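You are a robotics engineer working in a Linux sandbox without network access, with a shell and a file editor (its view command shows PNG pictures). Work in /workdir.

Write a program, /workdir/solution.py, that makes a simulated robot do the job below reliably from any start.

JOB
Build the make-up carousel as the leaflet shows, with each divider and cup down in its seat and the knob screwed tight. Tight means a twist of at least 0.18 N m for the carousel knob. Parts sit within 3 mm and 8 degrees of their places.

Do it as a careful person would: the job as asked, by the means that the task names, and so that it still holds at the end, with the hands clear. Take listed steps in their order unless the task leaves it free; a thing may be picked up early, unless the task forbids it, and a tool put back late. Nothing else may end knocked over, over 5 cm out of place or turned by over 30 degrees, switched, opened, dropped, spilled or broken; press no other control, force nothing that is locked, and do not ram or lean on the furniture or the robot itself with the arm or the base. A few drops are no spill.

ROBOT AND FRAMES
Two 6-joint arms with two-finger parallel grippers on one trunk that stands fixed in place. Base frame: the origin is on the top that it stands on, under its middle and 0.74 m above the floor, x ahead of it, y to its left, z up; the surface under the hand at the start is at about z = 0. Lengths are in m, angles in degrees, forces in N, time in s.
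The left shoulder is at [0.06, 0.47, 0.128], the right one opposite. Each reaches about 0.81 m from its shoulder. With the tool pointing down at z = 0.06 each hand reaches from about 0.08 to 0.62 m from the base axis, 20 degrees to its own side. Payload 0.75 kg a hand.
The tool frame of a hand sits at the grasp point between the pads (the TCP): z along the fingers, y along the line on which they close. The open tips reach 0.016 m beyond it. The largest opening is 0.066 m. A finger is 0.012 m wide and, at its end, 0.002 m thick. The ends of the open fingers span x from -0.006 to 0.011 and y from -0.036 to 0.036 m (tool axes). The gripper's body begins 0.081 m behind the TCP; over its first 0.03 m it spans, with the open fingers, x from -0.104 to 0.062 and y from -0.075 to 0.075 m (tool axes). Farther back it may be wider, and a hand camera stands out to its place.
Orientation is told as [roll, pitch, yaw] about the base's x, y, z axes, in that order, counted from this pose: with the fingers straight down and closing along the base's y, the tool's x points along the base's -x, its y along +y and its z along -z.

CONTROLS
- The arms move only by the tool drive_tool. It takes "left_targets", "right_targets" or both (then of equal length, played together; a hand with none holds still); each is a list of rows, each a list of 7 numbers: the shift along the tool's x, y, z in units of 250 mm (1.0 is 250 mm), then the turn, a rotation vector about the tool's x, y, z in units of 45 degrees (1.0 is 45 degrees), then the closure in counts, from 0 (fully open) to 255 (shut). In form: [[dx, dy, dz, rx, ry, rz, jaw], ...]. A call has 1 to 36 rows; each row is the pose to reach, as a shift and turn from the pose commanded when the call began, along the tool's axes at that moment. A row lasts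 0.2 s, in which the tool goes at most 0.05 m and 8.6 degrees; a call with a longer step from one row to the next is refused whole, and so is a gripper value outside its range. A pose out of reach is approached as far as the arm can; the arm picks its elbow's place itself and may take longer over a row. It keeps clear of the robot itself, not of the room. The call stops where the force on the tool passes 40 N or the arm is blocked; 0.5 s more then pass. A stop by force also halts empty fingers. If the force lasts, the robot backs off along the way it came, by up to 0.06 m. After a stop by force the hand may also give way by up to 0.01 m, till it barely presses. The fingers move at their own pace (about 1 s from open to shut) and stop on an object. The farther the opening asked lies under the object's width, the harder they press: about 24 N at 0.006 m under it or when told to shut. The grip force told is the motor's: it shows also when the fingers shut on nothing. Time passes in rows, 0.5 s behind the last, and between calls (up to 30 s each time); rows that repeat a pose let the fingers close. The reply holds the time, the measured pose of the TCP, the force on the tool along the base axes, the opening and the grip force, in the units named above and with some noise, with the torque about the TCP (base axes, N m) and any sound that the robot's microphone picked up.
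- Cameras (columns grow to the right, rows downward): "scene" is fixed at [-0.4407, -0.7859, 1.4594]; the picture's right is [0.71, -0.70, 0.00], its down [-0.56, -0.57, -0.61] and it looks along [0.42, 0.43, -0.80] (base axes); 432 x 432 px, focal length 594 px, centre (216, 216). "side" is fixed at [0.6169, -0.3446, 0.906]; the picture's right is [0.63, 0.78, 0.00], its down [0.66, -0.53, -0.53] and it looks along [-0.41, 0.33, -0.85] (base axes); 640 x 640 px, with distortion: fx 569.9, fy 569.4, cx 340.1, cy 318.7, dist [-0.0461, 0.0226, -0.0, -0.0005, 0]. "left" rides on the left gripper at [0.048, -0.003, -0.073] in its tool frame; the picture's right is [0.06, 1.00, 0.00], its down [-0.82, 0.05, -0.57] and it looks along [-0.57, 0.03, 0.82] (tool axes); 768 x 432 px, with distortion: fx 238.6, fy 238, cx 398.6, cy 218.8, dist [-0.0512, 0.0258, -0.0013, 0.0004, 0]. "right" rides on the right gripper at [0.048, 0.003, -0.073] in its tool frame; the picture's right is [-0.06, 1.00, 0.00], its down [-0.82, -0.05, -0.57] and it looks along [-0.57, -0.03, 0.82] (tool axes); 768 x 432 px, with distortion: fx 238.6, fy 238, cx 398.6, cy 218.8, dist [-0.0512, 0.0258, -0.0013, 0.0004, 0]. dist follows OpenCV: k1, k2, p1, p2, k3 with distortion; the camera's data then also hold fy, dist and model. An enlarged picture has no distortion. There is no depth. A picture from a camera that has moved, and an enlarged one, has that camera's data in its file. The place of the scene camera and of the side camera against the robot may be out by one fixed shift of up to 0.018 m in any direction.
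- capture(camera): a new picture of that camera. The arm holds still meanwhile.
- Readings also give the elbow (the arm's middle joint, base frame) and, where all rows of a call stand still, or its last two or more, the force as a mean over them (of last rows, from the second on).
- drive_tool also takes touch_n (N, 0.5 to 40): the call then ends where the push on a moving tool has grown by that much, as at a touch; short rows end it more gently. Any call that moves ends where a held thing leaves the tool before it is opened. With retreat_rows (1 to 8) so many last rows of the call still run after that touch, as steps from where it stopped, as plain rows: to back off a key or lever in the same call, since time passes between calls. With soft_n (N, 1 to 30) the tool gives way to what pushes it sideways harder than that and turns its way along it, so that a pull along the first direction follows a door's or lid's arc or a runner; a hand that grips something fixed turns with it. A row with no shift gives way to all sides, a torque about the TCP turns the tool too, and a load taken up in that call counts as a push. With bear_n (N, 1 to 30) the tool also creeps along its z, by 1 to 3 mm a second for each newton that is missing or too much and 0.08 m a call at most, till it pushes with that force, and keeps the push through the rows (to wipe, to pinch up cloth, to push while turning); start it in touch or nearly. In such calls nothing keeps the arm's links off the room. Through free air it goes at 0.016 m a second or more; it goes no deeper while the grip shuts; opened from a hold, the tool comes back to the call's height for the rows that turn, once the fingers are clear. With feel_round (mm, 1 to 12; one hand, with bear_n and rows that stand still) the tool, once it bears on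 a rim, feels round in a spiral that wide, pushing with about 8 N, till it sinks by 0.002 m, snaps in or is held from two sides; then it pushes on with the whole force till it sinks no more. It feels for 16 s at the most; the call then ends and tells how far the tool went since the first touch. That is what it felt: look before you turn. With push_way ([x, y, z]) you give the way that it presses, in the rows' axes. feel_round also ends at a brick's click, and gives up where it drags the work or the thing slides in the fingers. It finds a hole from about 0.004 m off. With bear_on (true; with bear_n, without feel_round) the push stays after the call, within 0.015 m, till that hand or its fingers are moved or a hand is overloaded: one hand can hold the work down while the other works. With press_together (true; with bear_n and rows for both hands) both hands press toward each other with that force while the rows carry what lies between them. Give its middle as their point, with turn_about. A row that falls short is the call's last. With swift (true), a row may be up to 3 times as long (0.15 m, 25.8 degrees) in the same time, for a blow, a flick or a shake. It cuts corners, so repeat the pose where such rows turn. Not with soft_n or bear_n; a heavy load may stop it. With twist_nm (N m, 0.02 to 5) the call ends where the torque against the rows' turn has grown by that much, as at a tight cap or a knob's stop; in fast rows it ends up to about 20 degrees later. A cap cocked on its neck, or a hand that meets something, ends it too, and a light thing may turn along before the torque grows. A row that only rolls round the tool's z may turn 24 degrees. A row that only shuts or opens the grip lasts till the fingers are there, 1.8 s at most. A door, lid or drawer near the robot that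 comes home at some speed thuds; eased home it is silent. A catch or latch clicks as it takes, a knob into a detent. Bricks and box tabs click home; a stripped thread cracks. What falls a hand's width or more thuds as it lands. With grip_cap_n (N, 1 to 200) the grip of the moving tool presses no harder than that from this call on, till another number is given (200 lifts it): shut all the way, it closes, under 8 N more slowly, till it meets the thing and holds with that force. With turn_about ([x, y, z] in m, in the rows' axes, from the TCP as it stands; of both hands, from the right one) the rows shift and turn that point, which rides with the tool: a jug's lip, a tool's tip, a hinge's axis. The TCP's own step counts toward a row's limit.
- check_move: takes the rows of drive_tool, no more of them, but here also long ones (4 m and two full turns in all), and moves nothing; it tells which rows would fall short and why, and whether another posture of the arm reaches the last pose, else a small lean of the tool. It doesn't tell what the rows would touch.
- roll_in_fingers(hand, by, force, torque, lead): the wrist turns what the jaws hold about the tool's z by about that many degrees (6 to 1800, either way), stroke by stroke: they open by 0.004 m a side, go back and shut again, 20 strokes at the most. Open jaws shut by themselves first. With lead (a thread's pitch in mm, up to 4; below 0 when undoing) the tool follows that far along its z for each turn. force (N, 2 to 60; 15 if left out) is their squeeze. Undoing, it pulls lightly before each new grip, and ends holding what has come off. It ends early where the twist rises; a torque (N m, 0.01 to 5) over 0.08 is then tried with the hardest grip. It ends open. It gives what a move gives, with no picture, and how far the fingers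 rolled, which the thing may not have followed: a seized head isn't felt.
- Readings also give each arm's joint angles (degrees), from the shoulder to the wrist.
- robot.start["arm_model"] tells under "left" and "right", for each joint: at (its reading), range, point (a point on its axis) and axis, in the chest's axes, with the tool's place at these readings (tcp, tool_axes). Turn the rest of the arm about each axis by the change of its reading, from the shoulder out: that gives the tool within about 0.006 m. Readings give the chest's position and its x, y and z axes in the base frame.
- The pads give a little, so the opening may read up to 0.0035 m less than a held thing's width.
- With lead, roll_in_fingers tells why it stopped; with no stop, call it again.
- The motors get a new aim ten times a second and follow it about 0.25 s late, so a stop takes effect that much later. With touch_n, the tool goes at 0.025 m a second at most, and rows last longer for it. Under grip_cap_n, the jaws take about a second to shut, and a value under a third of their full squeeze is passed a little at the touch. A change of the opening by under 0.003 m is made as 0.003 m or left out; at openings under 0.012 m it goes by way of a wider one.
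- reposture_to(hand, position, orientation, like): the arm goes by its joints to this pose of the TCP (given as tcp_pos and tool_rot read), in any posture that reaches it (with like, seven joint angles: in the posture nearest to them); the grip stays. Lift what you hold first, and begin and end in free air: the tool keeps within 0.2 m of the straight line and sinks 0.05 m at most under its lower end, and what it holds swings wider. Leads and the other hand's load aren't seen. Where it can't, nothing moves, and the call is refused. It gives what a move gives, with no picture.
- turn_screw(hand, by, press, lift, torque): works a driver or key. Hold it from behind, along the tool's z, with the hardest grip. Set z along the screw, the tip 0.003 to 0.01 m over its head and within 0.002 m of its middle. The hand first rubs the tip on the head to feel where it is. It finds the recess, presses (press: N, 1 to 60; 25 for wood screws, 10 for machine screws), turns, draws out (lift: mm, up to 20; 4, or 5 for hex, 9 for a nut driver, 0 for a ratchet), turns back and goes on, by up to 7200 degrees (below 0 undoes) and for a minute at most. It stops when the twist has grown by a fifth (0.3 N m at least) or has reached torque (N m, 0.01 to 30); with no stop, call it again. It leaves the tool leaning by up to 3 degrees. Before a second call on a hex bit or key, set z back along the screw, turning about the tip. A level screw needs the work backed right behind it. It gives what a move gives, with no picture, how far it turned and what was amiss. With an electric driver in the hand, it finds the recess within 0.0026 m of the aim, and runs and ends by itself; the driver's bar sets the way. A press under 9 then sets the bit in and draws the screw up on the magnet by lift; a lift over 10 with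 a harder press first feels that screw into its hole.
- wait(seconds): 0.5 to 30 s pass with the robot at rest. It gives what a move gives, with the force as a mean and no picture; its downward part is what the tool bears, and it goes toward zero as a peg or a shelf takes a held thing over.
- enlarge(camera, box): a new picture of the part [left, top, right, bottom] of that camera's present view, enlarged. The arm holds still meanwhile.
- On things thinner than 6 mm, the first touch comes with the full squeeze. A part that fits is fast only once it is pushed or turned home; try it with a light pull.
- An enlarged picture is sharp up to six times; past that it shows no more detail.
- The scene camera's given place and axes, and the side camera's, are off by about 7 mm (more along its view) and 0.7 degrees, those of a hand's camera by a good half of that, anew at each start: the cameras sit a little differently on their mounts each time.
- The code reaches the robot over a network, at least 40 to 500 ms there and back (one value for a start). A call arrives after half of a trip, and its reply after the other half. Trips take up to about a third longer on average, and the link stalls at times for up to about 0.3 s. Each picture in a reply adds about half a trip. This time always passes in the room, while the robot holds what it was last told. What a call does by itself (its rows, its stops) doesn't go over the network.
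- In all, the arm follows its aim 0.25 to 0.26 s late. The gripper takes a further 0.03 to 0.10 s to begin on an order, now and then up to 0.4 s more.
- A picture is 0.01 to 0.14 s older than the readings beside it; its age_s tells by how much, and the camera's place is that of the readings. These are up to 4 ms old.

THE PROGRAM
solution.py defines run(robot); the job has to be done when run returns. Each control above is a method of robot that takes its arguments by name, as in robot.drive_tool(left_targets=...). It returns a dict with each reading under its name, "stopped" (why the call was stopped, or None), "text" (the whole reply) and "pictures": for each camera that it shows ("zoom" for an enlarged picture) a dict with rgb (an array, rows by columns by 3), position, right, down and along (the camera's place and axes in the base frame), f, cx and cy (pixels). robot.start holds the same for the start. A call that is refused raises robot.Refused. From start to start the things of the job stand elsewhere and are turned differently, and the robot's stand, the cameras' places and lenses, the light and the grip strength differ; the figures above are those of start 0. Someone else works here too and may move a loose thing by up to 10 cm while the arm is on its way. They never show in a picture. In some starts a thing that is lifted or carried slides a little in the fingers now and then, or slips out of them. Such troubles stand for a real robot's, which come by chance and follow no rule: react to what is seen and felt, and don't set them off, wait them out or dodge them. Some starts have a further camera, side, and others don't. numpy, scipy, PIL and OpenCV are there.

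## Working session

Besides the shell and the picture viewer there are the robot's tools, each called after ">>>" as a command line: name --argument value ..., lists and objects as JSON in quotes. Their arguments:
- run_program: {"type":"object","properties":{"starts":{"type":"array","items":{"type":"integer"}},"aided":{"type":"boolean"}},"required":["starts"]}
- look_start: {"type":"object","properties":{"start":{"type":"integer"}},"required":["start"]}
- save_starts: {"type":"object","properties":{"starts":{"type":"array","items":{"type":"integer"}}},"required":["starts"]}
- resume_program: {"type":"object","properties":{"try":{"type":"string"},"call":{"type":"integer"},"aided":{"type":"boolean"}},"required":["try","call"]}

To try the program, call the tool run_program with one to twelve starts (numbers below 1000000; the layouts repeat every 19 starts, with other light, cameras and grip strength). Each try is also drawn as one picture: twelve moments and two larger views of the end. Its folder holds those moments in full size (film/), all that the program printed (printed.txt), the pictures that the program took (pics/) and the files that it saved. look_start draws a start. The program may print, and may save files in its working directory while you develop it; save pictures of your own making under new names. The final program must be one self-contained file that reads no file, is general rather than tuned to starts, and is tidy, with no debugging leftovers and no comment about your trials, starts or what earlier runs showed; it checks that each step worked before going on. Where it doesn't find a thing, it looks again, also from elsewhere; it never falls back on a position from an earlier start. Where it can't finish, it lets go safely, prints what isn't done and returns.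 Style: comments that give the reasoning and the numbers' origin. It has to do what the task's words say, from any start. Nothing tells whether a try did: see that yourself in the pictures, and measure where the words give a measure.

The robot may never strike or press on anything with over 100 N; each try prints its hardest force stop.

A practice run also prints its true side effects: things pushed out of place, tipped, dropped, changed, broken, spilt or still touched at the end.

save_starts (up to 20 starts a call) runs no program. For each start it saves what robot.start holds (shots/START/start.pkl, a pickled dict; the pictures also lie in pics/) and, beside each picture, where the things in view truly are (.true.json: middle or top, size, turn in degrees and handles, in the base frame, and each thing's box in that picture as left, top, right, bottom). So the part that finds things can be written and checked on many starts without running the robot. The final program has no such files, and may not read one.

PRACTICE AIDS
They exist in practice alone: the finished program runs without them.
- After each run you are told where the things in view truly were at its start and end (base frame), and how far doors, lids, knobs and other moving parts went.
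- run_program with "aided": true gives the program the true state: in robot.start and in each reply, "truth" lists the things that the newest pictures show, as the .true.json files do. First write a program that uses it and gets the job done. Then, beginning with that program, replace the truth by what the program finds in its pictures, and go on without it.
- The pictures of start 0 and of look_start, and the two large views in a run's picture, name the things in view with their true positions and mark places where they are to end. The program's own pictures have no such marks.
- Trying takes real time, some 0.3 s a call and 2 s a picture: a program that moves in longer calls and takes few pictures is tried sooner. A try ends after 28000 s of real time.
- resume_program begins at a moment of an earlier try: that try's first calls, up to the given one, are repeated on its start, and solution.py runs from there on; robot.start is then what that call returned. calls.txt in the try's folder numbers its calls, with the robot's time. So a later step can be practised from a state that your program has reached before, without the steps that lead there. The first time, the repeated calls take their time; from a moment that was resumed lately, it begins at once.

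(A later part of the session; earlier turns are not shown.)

```bash
cd /workdir; ls; ls dev runs; cat dev/base0.py dev/kin0.py
```

```text
dev
ov.py
pics
runs
shots
solution.py
start0
dev:
V.pkl
V2.pkl
__pycache__
base0.py
fit0.py
kin0.py
t1.py
t2.py
t3.py
t4.py
t5.py
t6.py

runs:
002_start0
003_start0
004_start0
005_start0
006_start0
007_start2
007_start6
007_start9
import numpy as np, time, os, pickle, cv2
from scipy.spatial.transform import Rotation as Rot
R0=np.diag([-1.,1,-1])
def Rz(d): return Rot.from_euler('z',d,degrees=True).as_matrix()
def Ry(d): return Rot.from_euler('y',d,degrees=True).as_matrix()
def Rx(d): return Rot.from_euler('x',d,degrees=True).as_matrix()
def pose(r,h):
    return np.array(r[h+'_tcp_pos']), Rot.from_euler('xyz',r[h+'_tool_rot'],degrees=True).as_matrix()@R0
class Arm:
    def __init__(s,robot,h):
        s.robot=robot; s.h=h; s.r=robot.start
        s.cp,s.cR=pose(s.r,h); s.jaw=0; s.log=[]
    def rows(s,poses,jaw=None,**kw):
        if jaw is not None: s.jaw=jaw
        rows=[[*(s.cR.T@(p-s.cp)/0.25),*(Rot.from_matrix(s.cR.T@R).as_rotvec()/np.radians(45)),s.jaw] for p,R in poses]
        s.r=s.robot.drive_tool(**{s.h+'_targets':[[float(x) for x in r] for r in rows]},**kw)
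        s.cp,s.cR=poses[-1]
        s.log.append((s.cp,s.cR,{k:v for k,v in s.r.items() if k not in('pictures','text')}))
        if s.r['stopped']: print('STOP',s.r['stopped'])
        return s.r
    def go(s,p,R,step=0.03,ang=6,jaw=None,hold=0,**kw):
        p=np.array(p,float)
        rv=Rot.from_matrix(s.cR.T@R).as_rotvec()
        n=int(max(1,np.ceil(np.linalg.norm(p-s.cp)/step),np.ceil(np.degrees(np.linalg.norm(rv))/ang)))
        P=[(s.cp+(p-s.cp)*t,s.cR@Rot.from_rotvec(rv*t).as_matrix()) for t in np.arange(1,n+1)/n]
        P+=[P[-1]]*hold
        for i in range(0,len(P),36): r=s.rows(P[i:i+36],jaw,**kw)
        return r
def project(pic,X):
    X=np.atleast_2d(X)-pic['position']
    x,y,z=X@pic['right'],X@pic['down'],X@pic['along']
    x=x/z;y=y/z
    if 'dist' in pic:
        k1,k2,p1,p2,k3=pic['dist']; r2=x*x+y*y; g=1+k1*r2+k2*r2*r2+k3*r2**3
        x,y=x*g+2*p1*x*y+p2*(r2+2*x*x),y*g+p1*(r2+2*y*y)+2*p2*x*y
    return np.c_[pic['f']*x+pic['cx'],pic.get('fy',pic['f'])*y+pic['cy']]
def save(name,obj): pickle.dump(obj,open(name+'.pkl','wb'))
from base0 import *
L1,L2,L3=0.30594,0.3,0.1997
def rz(a): c,s=np.cos(a),np.sin(a); return np.array([[c,-s,0],[s,c,0],[0,0,1]])
def ry(a): c,s=np.cos(a),np.sin(a); return np.array([[c,0,s],[0,1,0],[-s,0,c]])
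SH={'left':np.array([0.06,0.47,0.128]),'right':np.array([0.06,-0.47,0.128])}
def fk(h,q,full=False):
    A=rz(q[0]); B=A@ry(q[1]); C=B@ry(q[2]); D=C@rz(q[3]); E=D@ry(q[4]); F=E@rz(q[5])
    el=SH[h]+B[:,2]*L1; w=el+C[:,2]*L2; p=w+F[:,2]*L3
    if full:
        ax=[np.array([0,0,1.]),A[:,1],A[:,1],C[:,2],D[:,1],F[:,2]]; pt=[SH[h],SH[h],el,w,w,w]
        return p,F,np.array([np.r_[np.cross(a,p-o),a] for a,o in zip(ax,pt)]).T
    return p,F
def ik(h,p,R):
    w=p-R[:,2]*L3-SH[h]; q0=np.arctan2(w[1],w[0]); d=np.linalg.norm(w)
    c=(d*d-L1*L1-L2*L2)/(2*L1*L2); q2=np.arccos(np.clip(c,-1,1))
    q1=np.arctan2(np.hypot(*w[:2]),w[2])-np.arctan2(L2*np.sin(q2),L1+L2*np.cos(q2))
    M=(rz(q0)@ry(q1+q2)).T@R
    return np.array([q0,q1,q2,np.arctan2(M[1,2],M[0,2]),np.arccos(np.clip(M[2,2],-1,1)),np.arctan2(M[2,1],-M[2,0])])
```

```bash
cd /workdir; cat dev/fit0.py; cat solution.py
```

```text
from kin0 import *
from scipy.optimize import least_squares
MM=1e-3
class Model:
    def __init__(s): s.P=[];s.T=[];s.O=[];s.tag=[];s.cyl=[];s.solid=[]
    def add(s,P,T,O,tag):
        n=len(P); s.P.append(P*MM); s.T.append(np.broadcast_to(T,(n,3))); s.O.append(np.broadcast_to(O,(n,3))); s.tag+= [tag]*n
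    def circle(s,r,z,out,tag,c=(0,0),n=60):
        a=(np.arange(n)+.5)/n*2*np.pi; u=np.c_[np.cos(a),np.sin(a),0*a]
        s.add(u*r+[c[0],c[1],z],np.c_[-u[:,1],u[:,0],0*a],u*out,tag)
    def line(s,a,b,out,tag,n=10):
        a=np.array(a,float);b=np.array(b,float);t=((np.arange(n)+.5)/n)[:,None]
        s.add(a+(b-a)*t,(b-a)/np.linalg.norm(b-a),np.array(out,float),tag)
    def square(s,h,z,out,tag,n=8,fr=.75):
        for k in range(4):
            R=rz(k*np.pi/2); s.line(R@[h,-h*fr,z],R@[h,h*fr,z],R@[out,0,0],tag,n)
    def sil(s,r,z0,z1,tag,c=(0,0),n=10): s.cyl.append((r*MM,z0*MM,z1*MM,np.array(c)*MM,n,tag))
    def tube(s,ri,ro,z0,z1,c=(0,0)): s.solid.append(('t',np.array(c)*MM,ri*MM,ro*MM,z0*MM,z1*MM))
    def box(s,hx,hy,z0,z1,c=(0,0),hole=0): s.solid.append(('b',np.array(c)*MM,hole*MM,np.array([hx,hy])*MM,z0*MM,z1*MM))
    def samples(s,eye):
        P=list(s.P);T=list(s.T);O=list(s.O);tag=list(s.tag)
        for r,z0,z1,c,n,tg in s.cyl:
            d=eye[:2]-c; b=np.arctan2(d[1],d[0]); w=np.arccos(min(1,r/np.linalg.norm(d)))
            for a in(b+w,b-w):
                u=np.array([np.cos(a),np.sin(a),0]); z=z0+(z1-z0)*(np.arange(n)+.5)/n
                P.append(np.r_[c,0]+u*r+z[:,None]*[0,0,1]); T.append(np.tile([0,0,1.],(n,1))); O.append(np.tile(u,(n,1))); tag+=[tg]*n
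        return np.vstack(P),np.vstack(T),np.vstack(O),np.array(tag)
    def hidden(s,P,eye,eps=0.25e-3):
        D=eye-P; D=np.where(abs(D)<1e-9,1e-9,D); hid=np.zeros(len(P),bool)
        def slab(o,d,lo,hi): a=(lo-o)/d;b=(hi-o)/d; return np.minimum(a,b),np.maximum(a,b)
        def disc(o,d,r):
            A=(d*d).sum(1);B=(o*d).sum(1);C=(o*o).sum(1)-r*r;q=B*B-A*C; sq=np.sqrt(np.maximum(q,0))
            return np.where(q>0,(-B-sq)/A,np.inf),np.where(q>0,(-B+sq)/A,-np.inf)
        def rect(o,d,h): a,b=slab(o,d,-h,h); return a.max(1),b.min(1)
        for k,c,ri,ro,z0,z1 in s.solid:
            f=disc if k=='t' else rect; o=P[:,:2]-c
            a,b=f(o,D[:,:2],ro-eps); za,zb=slab(P[:,2],D[:,2],z0+eps,z1-eps)
            a=np.maximum(np.maximum(a,za),0); b=np.minimum(np.minimum(b,zb),1); hit=a<b
            if ri>0:
                ha,hb=f(o,D[:,:2],ri+eps); hit&=~((ha<=a)&(hb>=b))
            hid|=hit
        return hid
def cam_project(pic,X):
    x=X[:,0]/X[:,2];y=X[:,1]/X[:,2]
    if 'dist' in pic:
        k1,k2,p1,p2,k3=pic['dist']; r2=x*x+y*y; g=1+k1*r2+k2*r2*r2+k3*r2**3
        x,y=x*g+2*p1*x*y+p2*(r2+2*x*x),y*g+p1*(r2+2*y*y)+2*p2*x*y
    return np.c_[pic['f']*x+pic['cx'],pic.get('fy',pic['f'])*y+pic['cy']]-0.5
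def camT(pic):
    R=np.c_[pic['right'],pic['down'],pic['along']]; u,_,v=np.linalg.svd(R); return H(pic['position'],u@v)
def H(p,R=np.eye(3)):
    T=np.eye(4);T[:3,:3]=R;T[:3,3]=p;return T
inv=np.linalg.inv
def ap(T,P): return P@T[:3,:3].T+T[:3,3]
def ex(v): return H(v[:3],Rot.from_rotvec(v[3:]).as_matrix())
def lg(T): return np.r_[T[:3,3],Rot.from_matrix(T[:3,:3]).as_rotvec()]
def feat(pic):
    if 'feat' not in pic:
        im=cv2.GaussianBlur(pic['rgb'].astype(np.float32),(0,0),0.7); l=np.log(im+12)
        pic['feat']=np.dstack([l.mean(2),2*(l[...,0]-l[...,1]),1.5*(l[...,2]-l[...,1])]).astype(np.float32)
    return pic['feat']
def match(pic,m,T,rng):
    eye=inv(T)[:3,3]; P,Tn,O,tag=m.samples(eye)
    u=cam_project(pic,ap(T,P)); t=cam_project(pic,ap(T,P+Tn*1e-4))-u; t/=np.linalg.norm(t,axis=1)[:,None]
    n=np.c_[-t[:,1],t[:,0]]; o=cam_project(pic,ap(T,P+O*1e-4))-u; n*=np.where((n*o).sum(1)<0,-1,1)[:,None]
    F=feat(pic); h,w=F.shape[:2]
    ok=~m.hidden(P,eye)&(u[:,0]>3)&(u[:,0]<w-4)&(u[:,1]>3)&(u[:,1]<h-4)
    s=np.arange(-rng-1,rng+1.01,0.5); prof=0
    for k in(-2,-1,0,1,2):
        X=(u[:,None]+s[None,:,None]*n[:,None]+k*t[:,None]).astype(np.float32)
        prof=prof+cv2.remap(F,X[...,0],X[...,1],cv2.INTER_LINEAR,borderMode=cv2.BORDER_REPLICATE)/5
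    g=prof[:,2:]-prof[:,:-2]; s=s[1:-1]
    top=np.array([x.startswith('+') for x in tag])
    gl=np.where(top[:,None],np.maximum(-g[...,0],0),abs(g[...,0]))
    G=np.sqrt(gl**2+g[...,1]**2+g[...,2]**2)
    pk=np.zeros_like(G); pk[:,1:-1]=G[:,1:-1]*((G[:,1:-1]>=G[:,2:])&(G[:,1:-1]>G[:,:-2]))
    i=(np.sqrt(pk)*np.exp(-.5*(s/rng*1.3)**2)).argmax(1).clip(1,len(s)-2); r=np.arange(len(i))
    a,b,c=G[r,i-1],G[r,i],G[r,i+1]; d=s[i]+0.5*np.clip(0.5*(a-c)/np.minimum(a-2*b+c,-1e-9),-1,1)
    ok2=ok&(pk[r,i]>0.02)
    return dict(idx=np.flatnonzero(ok2),u=(u+d[:,None]*n)[ok2],n=n[ok2],w=np.minimum(b[ok2]/0.06,1),tag=tag[ok2],vis=ok,all=u,P=P[ok2],d=d[ok2])
def fit(pic,m,T,rngs=(20,12,8,5,3,2,2)):
    for rng in rngs:
        M=match(pic,m,T,rng)
        f=lambda v:((cam_project(pic,ap(T@ex(v),M['P']))-M['u'])*M['n']).sum(1)*M['w']
        v=least_squares(f,np.zeros(6),loss='cauchy',f_scale=rng/4,x_scale=[1e-3]*3+[1e-2]*3).x; T=T@ex(v)
    return T,M
def draw(pic,m,T,sc=2):
    im=cv2.resize(pic['rgb'][:,:,::-1],None,fx=sc,fy=sc,interpolation=cv2.INTER_CUBIC); M=match(pic,m,T,2)
    for u in M['all'][M['vis']]: cv2.circle(im,tuple(np.round(((u+.5)*sc-.5)*16).astype(int)),20,(0,255,0),-1,cv2.LINE_AA,4)
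    return im
G=dict(tt=dict(ri=83,rh=14,fl=3,hr=14,hh=30,ph=6,pt=132,g=2.5,g2=5,gh=12,sr=3),
 foot=dict(h=9,pr=5.5,pt=3.5,pz=48),ring=dict(hi=7),
 tray=dict(ri=72,rh=10,fl=3,sc=50,so=19,si=17,sh=13,ho=11,hi=6.5),
 sleeve=dict(hi=6.5,ch=7.5,cz=33),dish=dict(ri=26,rh=8,ho=11,hi=6.5,fl=3),cup=dict(ri=14),knob=dict(nr=10,nz=14,hz=26),div=dict(hx=31.5,hy=2))
def make(name,g):
    m=Model()
    if name=='tt':
        m.circle(85,g['rh'],1,'+ro',n=120); m.circle(g['ri'],g['rh'],-1,'+ri',n=120); m.circle(85,0,1,'bot',n=60); m.circle(g['ri'],g['fl'],1,'fl',n=60)
        m.circle(g['hr'],g['hh'],1,'+hub',n=40); m.sil(g['hr'],g['gh'],g['hh'],'hubs',n=6)
        for k in range(4):
            R=rz(k*np.pi/2)
            for sg in(1,-1):
                m.line(R@[17,sg*g['g'],g['gh']],R@[80,sg*g['g'],g['gh']],R@[0,-sg,0],'+g',12); m.line(R@[17,sg*g['g2'],g['gh']],R@[80,sg*g['g2'],g['gh']],R@[0,sg,0],'+g2',12)
                c=(R@[48,sg*(g['g']+g['g2'])/2,0])[:2]; hs=abs(R@[35,(g['g2']-g['g'])/2,0])[:2]; m.box(*hs,0,g['gh'],c)
            m.line(R@[g['ph'],g['ph'],g['hh']+3],R@[g['ph'],g['ph'],g['pt']-5],R@[1,1,0],'post',20)
        m.sil(g['sr'],g['pt']+1,144,'stud',n=8); m.circle(g.get('st',2),146,1,'tip',n=16); m.square(g.get('pc',4.5),g['pt'],1,'+ptop',4); m.square(g['ph'],g['hh'],1,'pbot',4)
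        m.tube(g['ri'],85,0,g['rh']); m.tube(0,85,0,g['fl']); m.tube(0,g['hr'],0,g['hh']); m.box(g['ph'],g['ph'],0,g['pt']-2); m.tube(0,g['sr'],0,145)
    if name=='foot':
        m.circle(68,g['h'],1,'+top',n=120); m.circle(68,0,1,'bot',n=60); m.sil(g['pr'],g['h']+5,g['pz'],'pin'); m.circle(g['pt'],51,1,'tip',n=20)
        m.tube(0,68,0,g['h']); m.tube(0,g['pr'],0,g['pz'])
    if name=='ring':
        m.circle(21,9,1,'top'); m.circle(21,0,1,'bot'); m.circle(g['hi'],9,-1,'hole',n=30); m.tube(g['hi']-1,21,0,9)
    if name=='tray':
        m.circle(74,g['rh'],1,'+ro',n=120); m.circle(g['ri'],g['rh'],-1,'+ri',n=120); m.circle(74,0,1,'bot',n=60); m.circle(g['ri'],g['fl'],1,'fl',n=60)
        m.tube(g['ri'],74,0,g['rh']); m.tube(0,74,0,g['fl'])
        for k in range(4):
            c=(rz(k*np.pi/2+np.pi/4)@[g['sc'],0,0])[:2]; m.circle(g['so'],g['sh'],1,'+so',c,30); m.circle(g['si'],g['sh'],-1,'+si',c,30); m.tube(g['si'],g['so'],0,g['sh'],c)
        m.square(g['ho'],20,1,'+ho'); m.square(g['hi'],20,-1,'+hi'); m.box(g['ho'],g['ho'],0,20,hole=g['hi'])
    if name=='sleeve':
        m.square(11,34,1,'+top',12); m.square(11,0,1,'bot'); m.square(g['hi'],g['cz'],-1,'+hi'); m.square(g['ch'],34,-1,'+ch'); m.box(11,11,0,34,hole=g['ch']-.5)
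        for k in range(4): R=rz(k*np.pi/2); e=g.get('e',10.6); m.line(R@[e,e,2],R@[e,e,32],R@[1,1,0],'side')
    if name=='dish':
        m.circle(28,g['rh'],1,'+ro'); m.circle(g['ri'],g['rh'],-1,'+ri'); m.circle(28,0,1,'bot'); m.tube(g['ri'],28,0,g['rh']); m.tube(0,28,0,g['fl']); m.circle(g['ri'],g['fl'],1,'fl')
        m.square(g['ho'],16,1,'+ho'); m.square(g['hi'],16,-1,'+hi'); m.box(g['ho'],g['ho'],0,16,hole=g['hi'])
    if name=='cup':
        m.circle(16,46,1,'+ro'); m.circle(g['ri'],46,-1,'+ri'); m.circle(g.get('rb',16),0,1,'bot'); m.sil(16,3,44,'side',n=20); m.tube(g['ri'],16,0,46)
    if name=='knob':
        m.circle(15,g['hz'],1,'top'); m.circle(g['nr'],0,1,'bot',n=40); m.circle(15,g['nz'],1,'under'); m.sil(15,g['nz'],g['hz'],'side'); m.sil(g['nr'],0,g['nz']-2,'neck'); m.tube(0,15,g['nz'],g['hz']); m.tube(0,g['nr'],0,g['nz']); m.tube(0,10,0,g['hz']+3)
    if name=='div':
        a,b=g['hx'],g['hy']
        for sg in(1,-1):
            m.line([-a+6,sg*b,58],[a-6,sg*b,58],[0,sg,0],'+top',20)
            for sx in(1,-1): m.line([sx*a,sg*b,4],[sx*a,sg*b,52],[sx,0,0],'side',12)
        m.box(a,b,0,58)
    return m
def coarse(pic,m,T,span=(-6,-3,0,3,6),yaws=None,rng=8,top=6):
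    best=[]
    for yaw in (span if yaws is None else yaws):
      for dx in span:
        for dy in span:
            Tk=H([0,0,0],Rx(dx)@Ry(dy)@Rz(yaw))@T; M=match(pic,m,Tk,rng); best.append((M['w'].sum(),Tk))
    best.sort(key=lambda x:-x[0]); res=[]
    for _,Tk in best[:top]:
        try: Tk,M=fit(pic,m,Tk,(int(rng*1.5),rng,5,3,2)); res.append(((M['w']*(abs(M['d'])<1)).sum(),Tk))
        except Exception as e: pass
    return max(res,key=lambda x:x[0])
def bundle(name,g,views,keys,rngs=(8,6,4,3,2,2),skip=()):
    g=dict(g); Ts=[T for _,T in views]
    for rng in rngs:
        m=make(name,g); Ms=[match(p,m,T,rng) for (p,_),T in zip(views,Ts)]
        # gauss-newton with reweighting
        for it in range(4):
            n=len(keys); rows=[];res=[]
            mods=[make(name,g)]+[make(name,{**g,k:g[k]+0.01}) for k in keys]
            A=np.zeros((n+6*len(Ts),)*2);b=np.zeros(len(A)); allr=[]
            for i,((p,_),T,M) in enumerate(zip(views,Ts,Ms)):
                eye=inv(T)[:3,3]
                def r(mod,T): return ((cam_project(p,ap(T,mod.samples(eye)[0][M['idx']]))-M['u'])*M['n']).sum(1)
                r0=r(mods[0],T); J=np.array([(r(mm,T)-r0)/0.01 for mm in mods[1:]]+[(r(mods[0],T@ex(np.eye(6)[k]*1e-5))-r0)/1e-5 for k in range(6)]).T
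                w=M['w']**2/(1+(r0/(rng/4))**2)*~np.isin(M['tag'],skip); ix=np.r_[:n,n+6*i:n+6*i+6]
                A[np.ix_(ix,ix)]+=J.T@(J*w[:,None]); b[ix]+=J.T@(w*r0); allr.append(r0)
            A+=np.diag(np.r_[np.ones(n)*0.3,np.ones(len(A)-n)]); x=-np.linalg.solve(A,b)
            for k,d in zip(keys,x): g[k]+=d
            Ts=[T@ex(x[n+6*i:n+6*i+6]) for i,T in enumerate(Ts)]
    sd=np.sqrt(np.diag(inv(A)))[:n]*0.5
    print(name,{k:f'{g[k]:.2f}±{s:.2f}' for k,s in zip(keys,sd)},'mad',np.median(abs(np.concatenate(allr))))
    return g,Ts
import sys; sys.path.insert(0,'/workdir/dev')
from fit0 import *
def run(robot):
    A={h:Arm(robot,h) for h in('left','right')}
    T={}
    for t in robot.start['truth']: T.setdefault(t['name'],[]).append(t)
    pics=[]; rng=np.random.default_rng(int(T['carousel foot'][0]['centre'][0]*1000))
    def ok(h,p,R):
        q=ik(h,p,R); return np.degrees(q[2])>25 and np.degrees(q[2])<150 and 25<np.degrees(q[4])<120 and abs(np.degrees(q[3]))<100 and abs(np.degrees(q[5]))<140
    def look(h,t,dist,half,dz=0):
        a=A[h]; c=np.array(t['centre'])+[0,0,dz]
        az=np.degrees(np.arctan2(*(c-SH[h])[1::-1]))
        for k in range(300):
            R=Rz(az+rng.uniform(-70,70))@Ry(rng.uniform(-50,10))@R0
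            cam=c-R@np.array([-rng.uniform(0.1,0.3),0,1.])*dist*(1+k/300)
            p=cam-R@np.array([0.048,0,-0.073])
            tt=np.array(T['turntable tray'][0]['centre'])
            box=np.array([[x,y,z] for x in(-.104,0,.062) for y in(-.075,0,.075) for z in(-.081,-.11)]+[[0,y,.016] for y in(-.04,0,.04)]); B=box@R.T+p
            if B[:,2].min()<0.085 or (B[:,0]-0.4*B[:,2]).max()<0 or (B[:,0]-0.4*B[:,2]).max()>0.46: continue
            if ((np.hypot(*(B[:,:2]-tt[:2]).T)<0.08)&(B[:,2]<0.18)).any(): continue
            if ok(h,p,R) and ok(h,np.r_[p[:2],0.21],R): break
        else: print('none',t['name']); return
        if a.cp[2]<0.21: a.go([a.cp[0],a.cp[1],0.21],a.cR)
        qa=ik(h,a.cp,a.cR); qb=ik(h,np.r_[p[:2],max(p[2],0.21)],R); n=int(np.degrees(abs(qa-qb)).max()/3)+2
        P=[fk(h,qa+(qb-qa)*k/n) for k in range(1,n+1)]
        for i in range(0,n,36): a.rows(P[i:i+36])
        a.go(p,R,hold=2)
        pm,Rm=pose(a.r,h); pf=dict(robot.start['pictures'][h]); Tc=H(pm,Rm)@inv(H(*pose(robot.start,h)))@camT(pf)
        X=ap(inv(Tc),c[None]); u,v=cam_project(pf,X)[0]
        w=half/X[0,2]*238*1.2+22
        box=[max(0,u-w*16/9),max(0,v-w),min(768,u+w*16/9),min(432,v+w)]
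        z=robot.enlarge(camera=h,box=[int(b) for b in box])
        pics.append((h,t,z['pictures']['zoom'],a.log[-1][2]))
    for k in range(7): look('left',T['turntable tray'][0],0.22,0.09,-0.03)
    for k in range(3): look('left',T['turntable tray'][0],0.11,0.02,0.06)
    for k in range(4): look('left',T['glide ring'][0],0.15,0.022)
    for k in range(4): look('left',T['carousel divider'][k],0.16,0.04)
    for k in range(4): look('left',T['carousel foot'][0],0.17,0.07)
    A['left'].go(np.r_[A['left'].cp[:2],0.21],A['left'].cR); A['left'].go([0.3,0.35,0.25],R0)
    for k in range(3): look('right',T['carousel foot'][0],0.17,0.07)
    for k in range(6): look('right',T['cup tray'][0],0.17,0.075)
    for k in range(4): look('right',T['carousel sleeve'][k%2],0.14,0.02)
    for k in range(4): look('right',T['ring dish'][0],0.15,0.03)
    for k in range(4): look('right',T['carousel knob'][0],0.15,0.02)
    for k in range(4): look('right',T['brush cup'][k],0.15,0.028)
    save('pics',(robot.start['truth'],pics))
```

View /workdir/start0/pics/000_side.png

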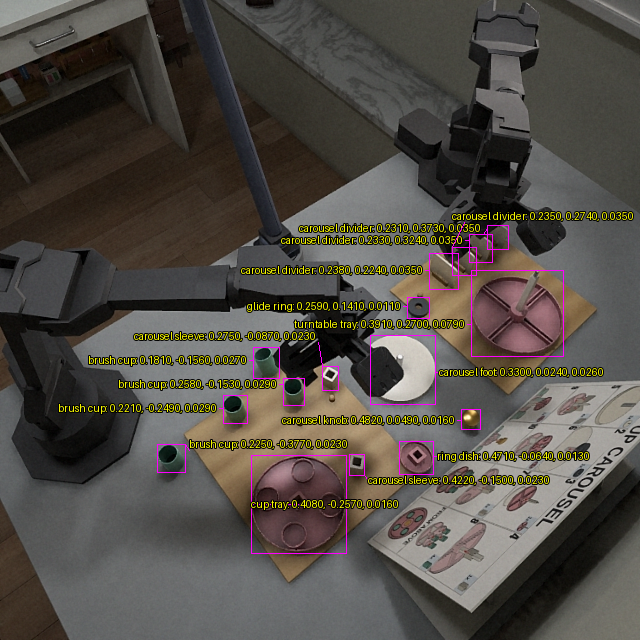

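```bash
cd /workdir; cat dev/t4.py; echo -----; cat dev/t5.py; echo -----; cat dev/t6.py; cat ov.py; ls pics | head; ls runs/007_start2 runs/004_start0
```

```text
from fit0 import *
np.set_printoptions(precision=2,suppress=True,linewidth=200)
N={'turntable tray':'tt','carousel foot':'foot','cup tray':'tray','glide ring':'ring','carousel divider':'div','carousel sleeve':'sleeve','ring dish':'dish','carousel knob':'knob','brush cup':'cup'}
def TW(t): return H(np.array(t['centre'])*[1,1,0]+[0,0,t['foot_top_z'][0]],Rz(t['yaw']))
G['tt'].update(ri=82.7,rh=16,fl=4,hr=16,hh=30,ph=5.8,pt=134,g=2.4,g2=5.2,gh=14.3,sr=2.85,st=2,pc=4)
V={}
if __name__=='__main__':
  for s in(2,6,9):
    truth,pics=pickle.load(open(f'../runs/007_start{s}/pics.pkl','rb'))
    for i,(h,t,z,r) in enumerate(pics):
        n=N[t['name']]
        if n in('tt','foot','tray') and not(n=='tt' and i>=7):
            m=make(n,G[n]); sc,T=coarse(z,m,inv(camT(z))@TW(t),rng=14,span=(-4.5,-1.5,1.5,4.5),yaws=(-4,0,4),top=8)
            V[s,i]=T; M=match(z,m,T,2); print(s,i,n,round(sc/M['vis'].sum(),2),lg(inv(camT(z))@TW(t)@inv(T))*[1e3,1e3,1e3,57,57,57])
            z.pop('feat')
  save('V',V)
-----
from t4 import *
V=pickle.load(open('V.pkl','rb'))
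P={s:pickle.load(open(f'../runs/007_start{s}/pics.pkl','rb')) for s in(2,6,9)}
for n in('tt','tray'):
    ks=[k for k in V if N[P[k[0]][1][k[1]][1]['name']]==n]
    g,Ts=bundle(n,G[n],[(P[s][1][i][2],V[s,i]) for s,i in ks],list(G[n]),rngs=(6,4,3,2,2))
    G[n]=g
    for k,T in zip(ks,Ts): V[k]=T
    for s,i in ks: P[s][1][i][2].pop('feat')
save('V2',(V,G))
ims=[]
for s,i in((2,25),(6,28),(2,18),(2,22),(6,20),(9,24)):
    h,t,z,r=P[s][1][i]; n=N[t['name']]; ims.append(cv2.resize(draw(z,make(n,G[n]),V[s,i]),(960,540),interpolation=cv2.INTER_AREA))
cv2.imwrite('../pics/o.png',np.vstack([np.hstack(ims[i:i+2]) for i in(0,2,4)]))
-----
from t4 import *
V,G2=pickle.load(open('V2.pkl','rb'))
P={s:pickle.load(open(f'../runs/007_start{s}/pics.pkl','rb')) for s in(2,6,9)}
def grav(h,q):
    # lever arms of gravity about each joint, for masses at the elbow, wrist and hand
    p,R,J=fk(h,q,True); w=p-R[:,2]*L3; A=rz(q[0]); el=SH[h]+(A@ry(q[1]))[:,2]*L1; c=w+R[:,2]*0.08; u=A[:,0]
    t1=0.7*(el-SH[h])@u+0.5*(w-SH[h])@u+0.7*(c-SH[h])@u; t2=0.5*(w-el)@u+0.7*(c-el)@u
    return np.array([0,t1,t2,0.7*np.cross(c-w,[0,0,-1])@J[3:,3],0.7*np.cross(c-w,[0,0,-1])@J[3:,4],0])*9.81
for s in(2,6,9):
  for n,h in(('tt','left'),('tray','right')):
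    ks=[k for k in V if k[0]==s and N[P[s][1][k[1]][1]['name']]==n]
    qs=[];Ms=[]
    for _,i in ks:
        _,t,z,r=P[s][1][i]; p,R=pose(r,h); qs.append(ik(h,p,R)); Ms.append(inv(H(p,R))@camT(z))
    M0=Ms[0]
    for flex in(0,1):
        def res(x,raw=False):
            out=[]
            for (k,q,Mi) in zip(ks,qs,Ms):
                Tc=H(*fk(h,q+x[:6]+flex*np.r_[0,x[15],x[16],x[17],x[17],0]*grav(h,q)))@Mi@ex(x[6:12])
                e=lg(inv(TW(t)@ex(np.r_[x[12:14],0,0,0,x[14]]))@Tc@V[k]); out.append(e*[1e3,1e3,1e3,57,57,57])
            if raw: return np.array(out)
            return np.r_[(np.array(out)/[.3,.3,.3,.15,.15,.15]).ravel(),x[:6]/.05,x[6:9]/.003,x[9:12]/.008,x[12:14]/.0005,x[14]/.01,x[15:]/.01]
        x=least_squares(res,np.zeros(18),x_scale=.01).x
        print(s,h,flex,np.degrees(x[:6]),x[6:9]*1e3,np.degrees(x[9:12]),np.degrees(x[15:]),'rms',np.sqrt((res(x,1)**2).mean(0)))
    print(res(x,1)); print(np.degrees(qs).round(0))
import pickle, json, numpy as np, cv2, glob
for s in range(19):
    d=pickle.load(open(f'shots/{s}/start.pkl','rb'))
    th={}
    for f in glob.glob(f'shots/{s}/pics/*.true.json'):
        for t in json.load(open(f))['things']:
            th[(t['name'],tuple(t['centre']))]=t
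    print('START',s,list(d['pictures']),d['left_tcp_pos'],d['right_tcp_pos'],len(th))
    for k,t in sorted(th.items()):
        print('   ',t['name'],t['centre'],t['size'],t['yaw'],t['tilt'],t['foot_top_z'],{a:b for a,b in t.items() if a not in('name','centre','size','yaw','tilt','foot_top_z','box')})
cu0.png
cu1.png
cu2.png
o.png
scenes_a.png
scenes_b.png
runs/004_start0:
calls.txt
film
film.png
logs.pkl
pics
pics.pkl
printed.txt
solution.py

runs/007_start2:
calls.txt
film
film.png
pics
pics.pkl
printed.txt
solution.py
```

View /workdir/start0/pics/000_right.png

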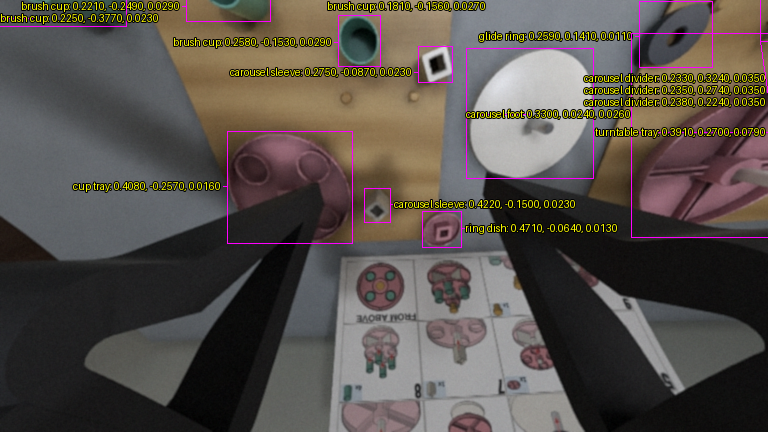

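View /workdir/start0/pics/000_left.png

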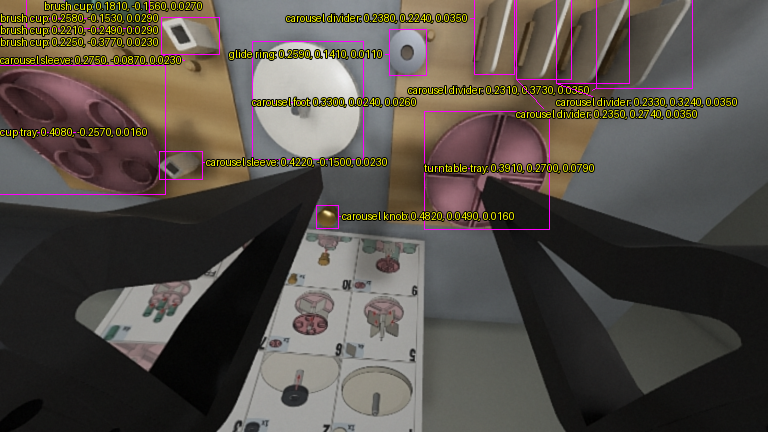

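```bash
cd /workdir; cat > dev/sheet.py <<'E'
import sys,pickle,cv2,numpy as np
def sheet(ims,cols,w=640,name='/workdir/pics/o.png'):
    h=w*9//16
    ims=[cv2.resize(i,(w,h),interpolation=cv2.INTER_AREA) for i in ims]
    while len(ims)%cols: ims.append(ims[0]*0)
    cv2.imwrite(name,np.vstack([np.hstack(ims[i:i+cols]) for i in range(0,len(ims),cols)]))
if __name__=='__main__':
    s=sys.argv[1]; t,P=pickle.load(open(f'/workdir/runs/007_start{s}/pics.pkl','rb'))
    sheet([P[int(i)][2]['rgb'][:,:,::-1] for i in sys.argv[3:]],3,640,f'/workdir/pics/{sys.argv[2]}.png')
E
python3 dev/sheet.py 2 a 0 7 10 14 18 25 31 35 39 40 43 44; python3 dev/sheet.py 6 b 1 8 11 15 19 26 32 36 39 40 41 45
```

```text
(no output)
```

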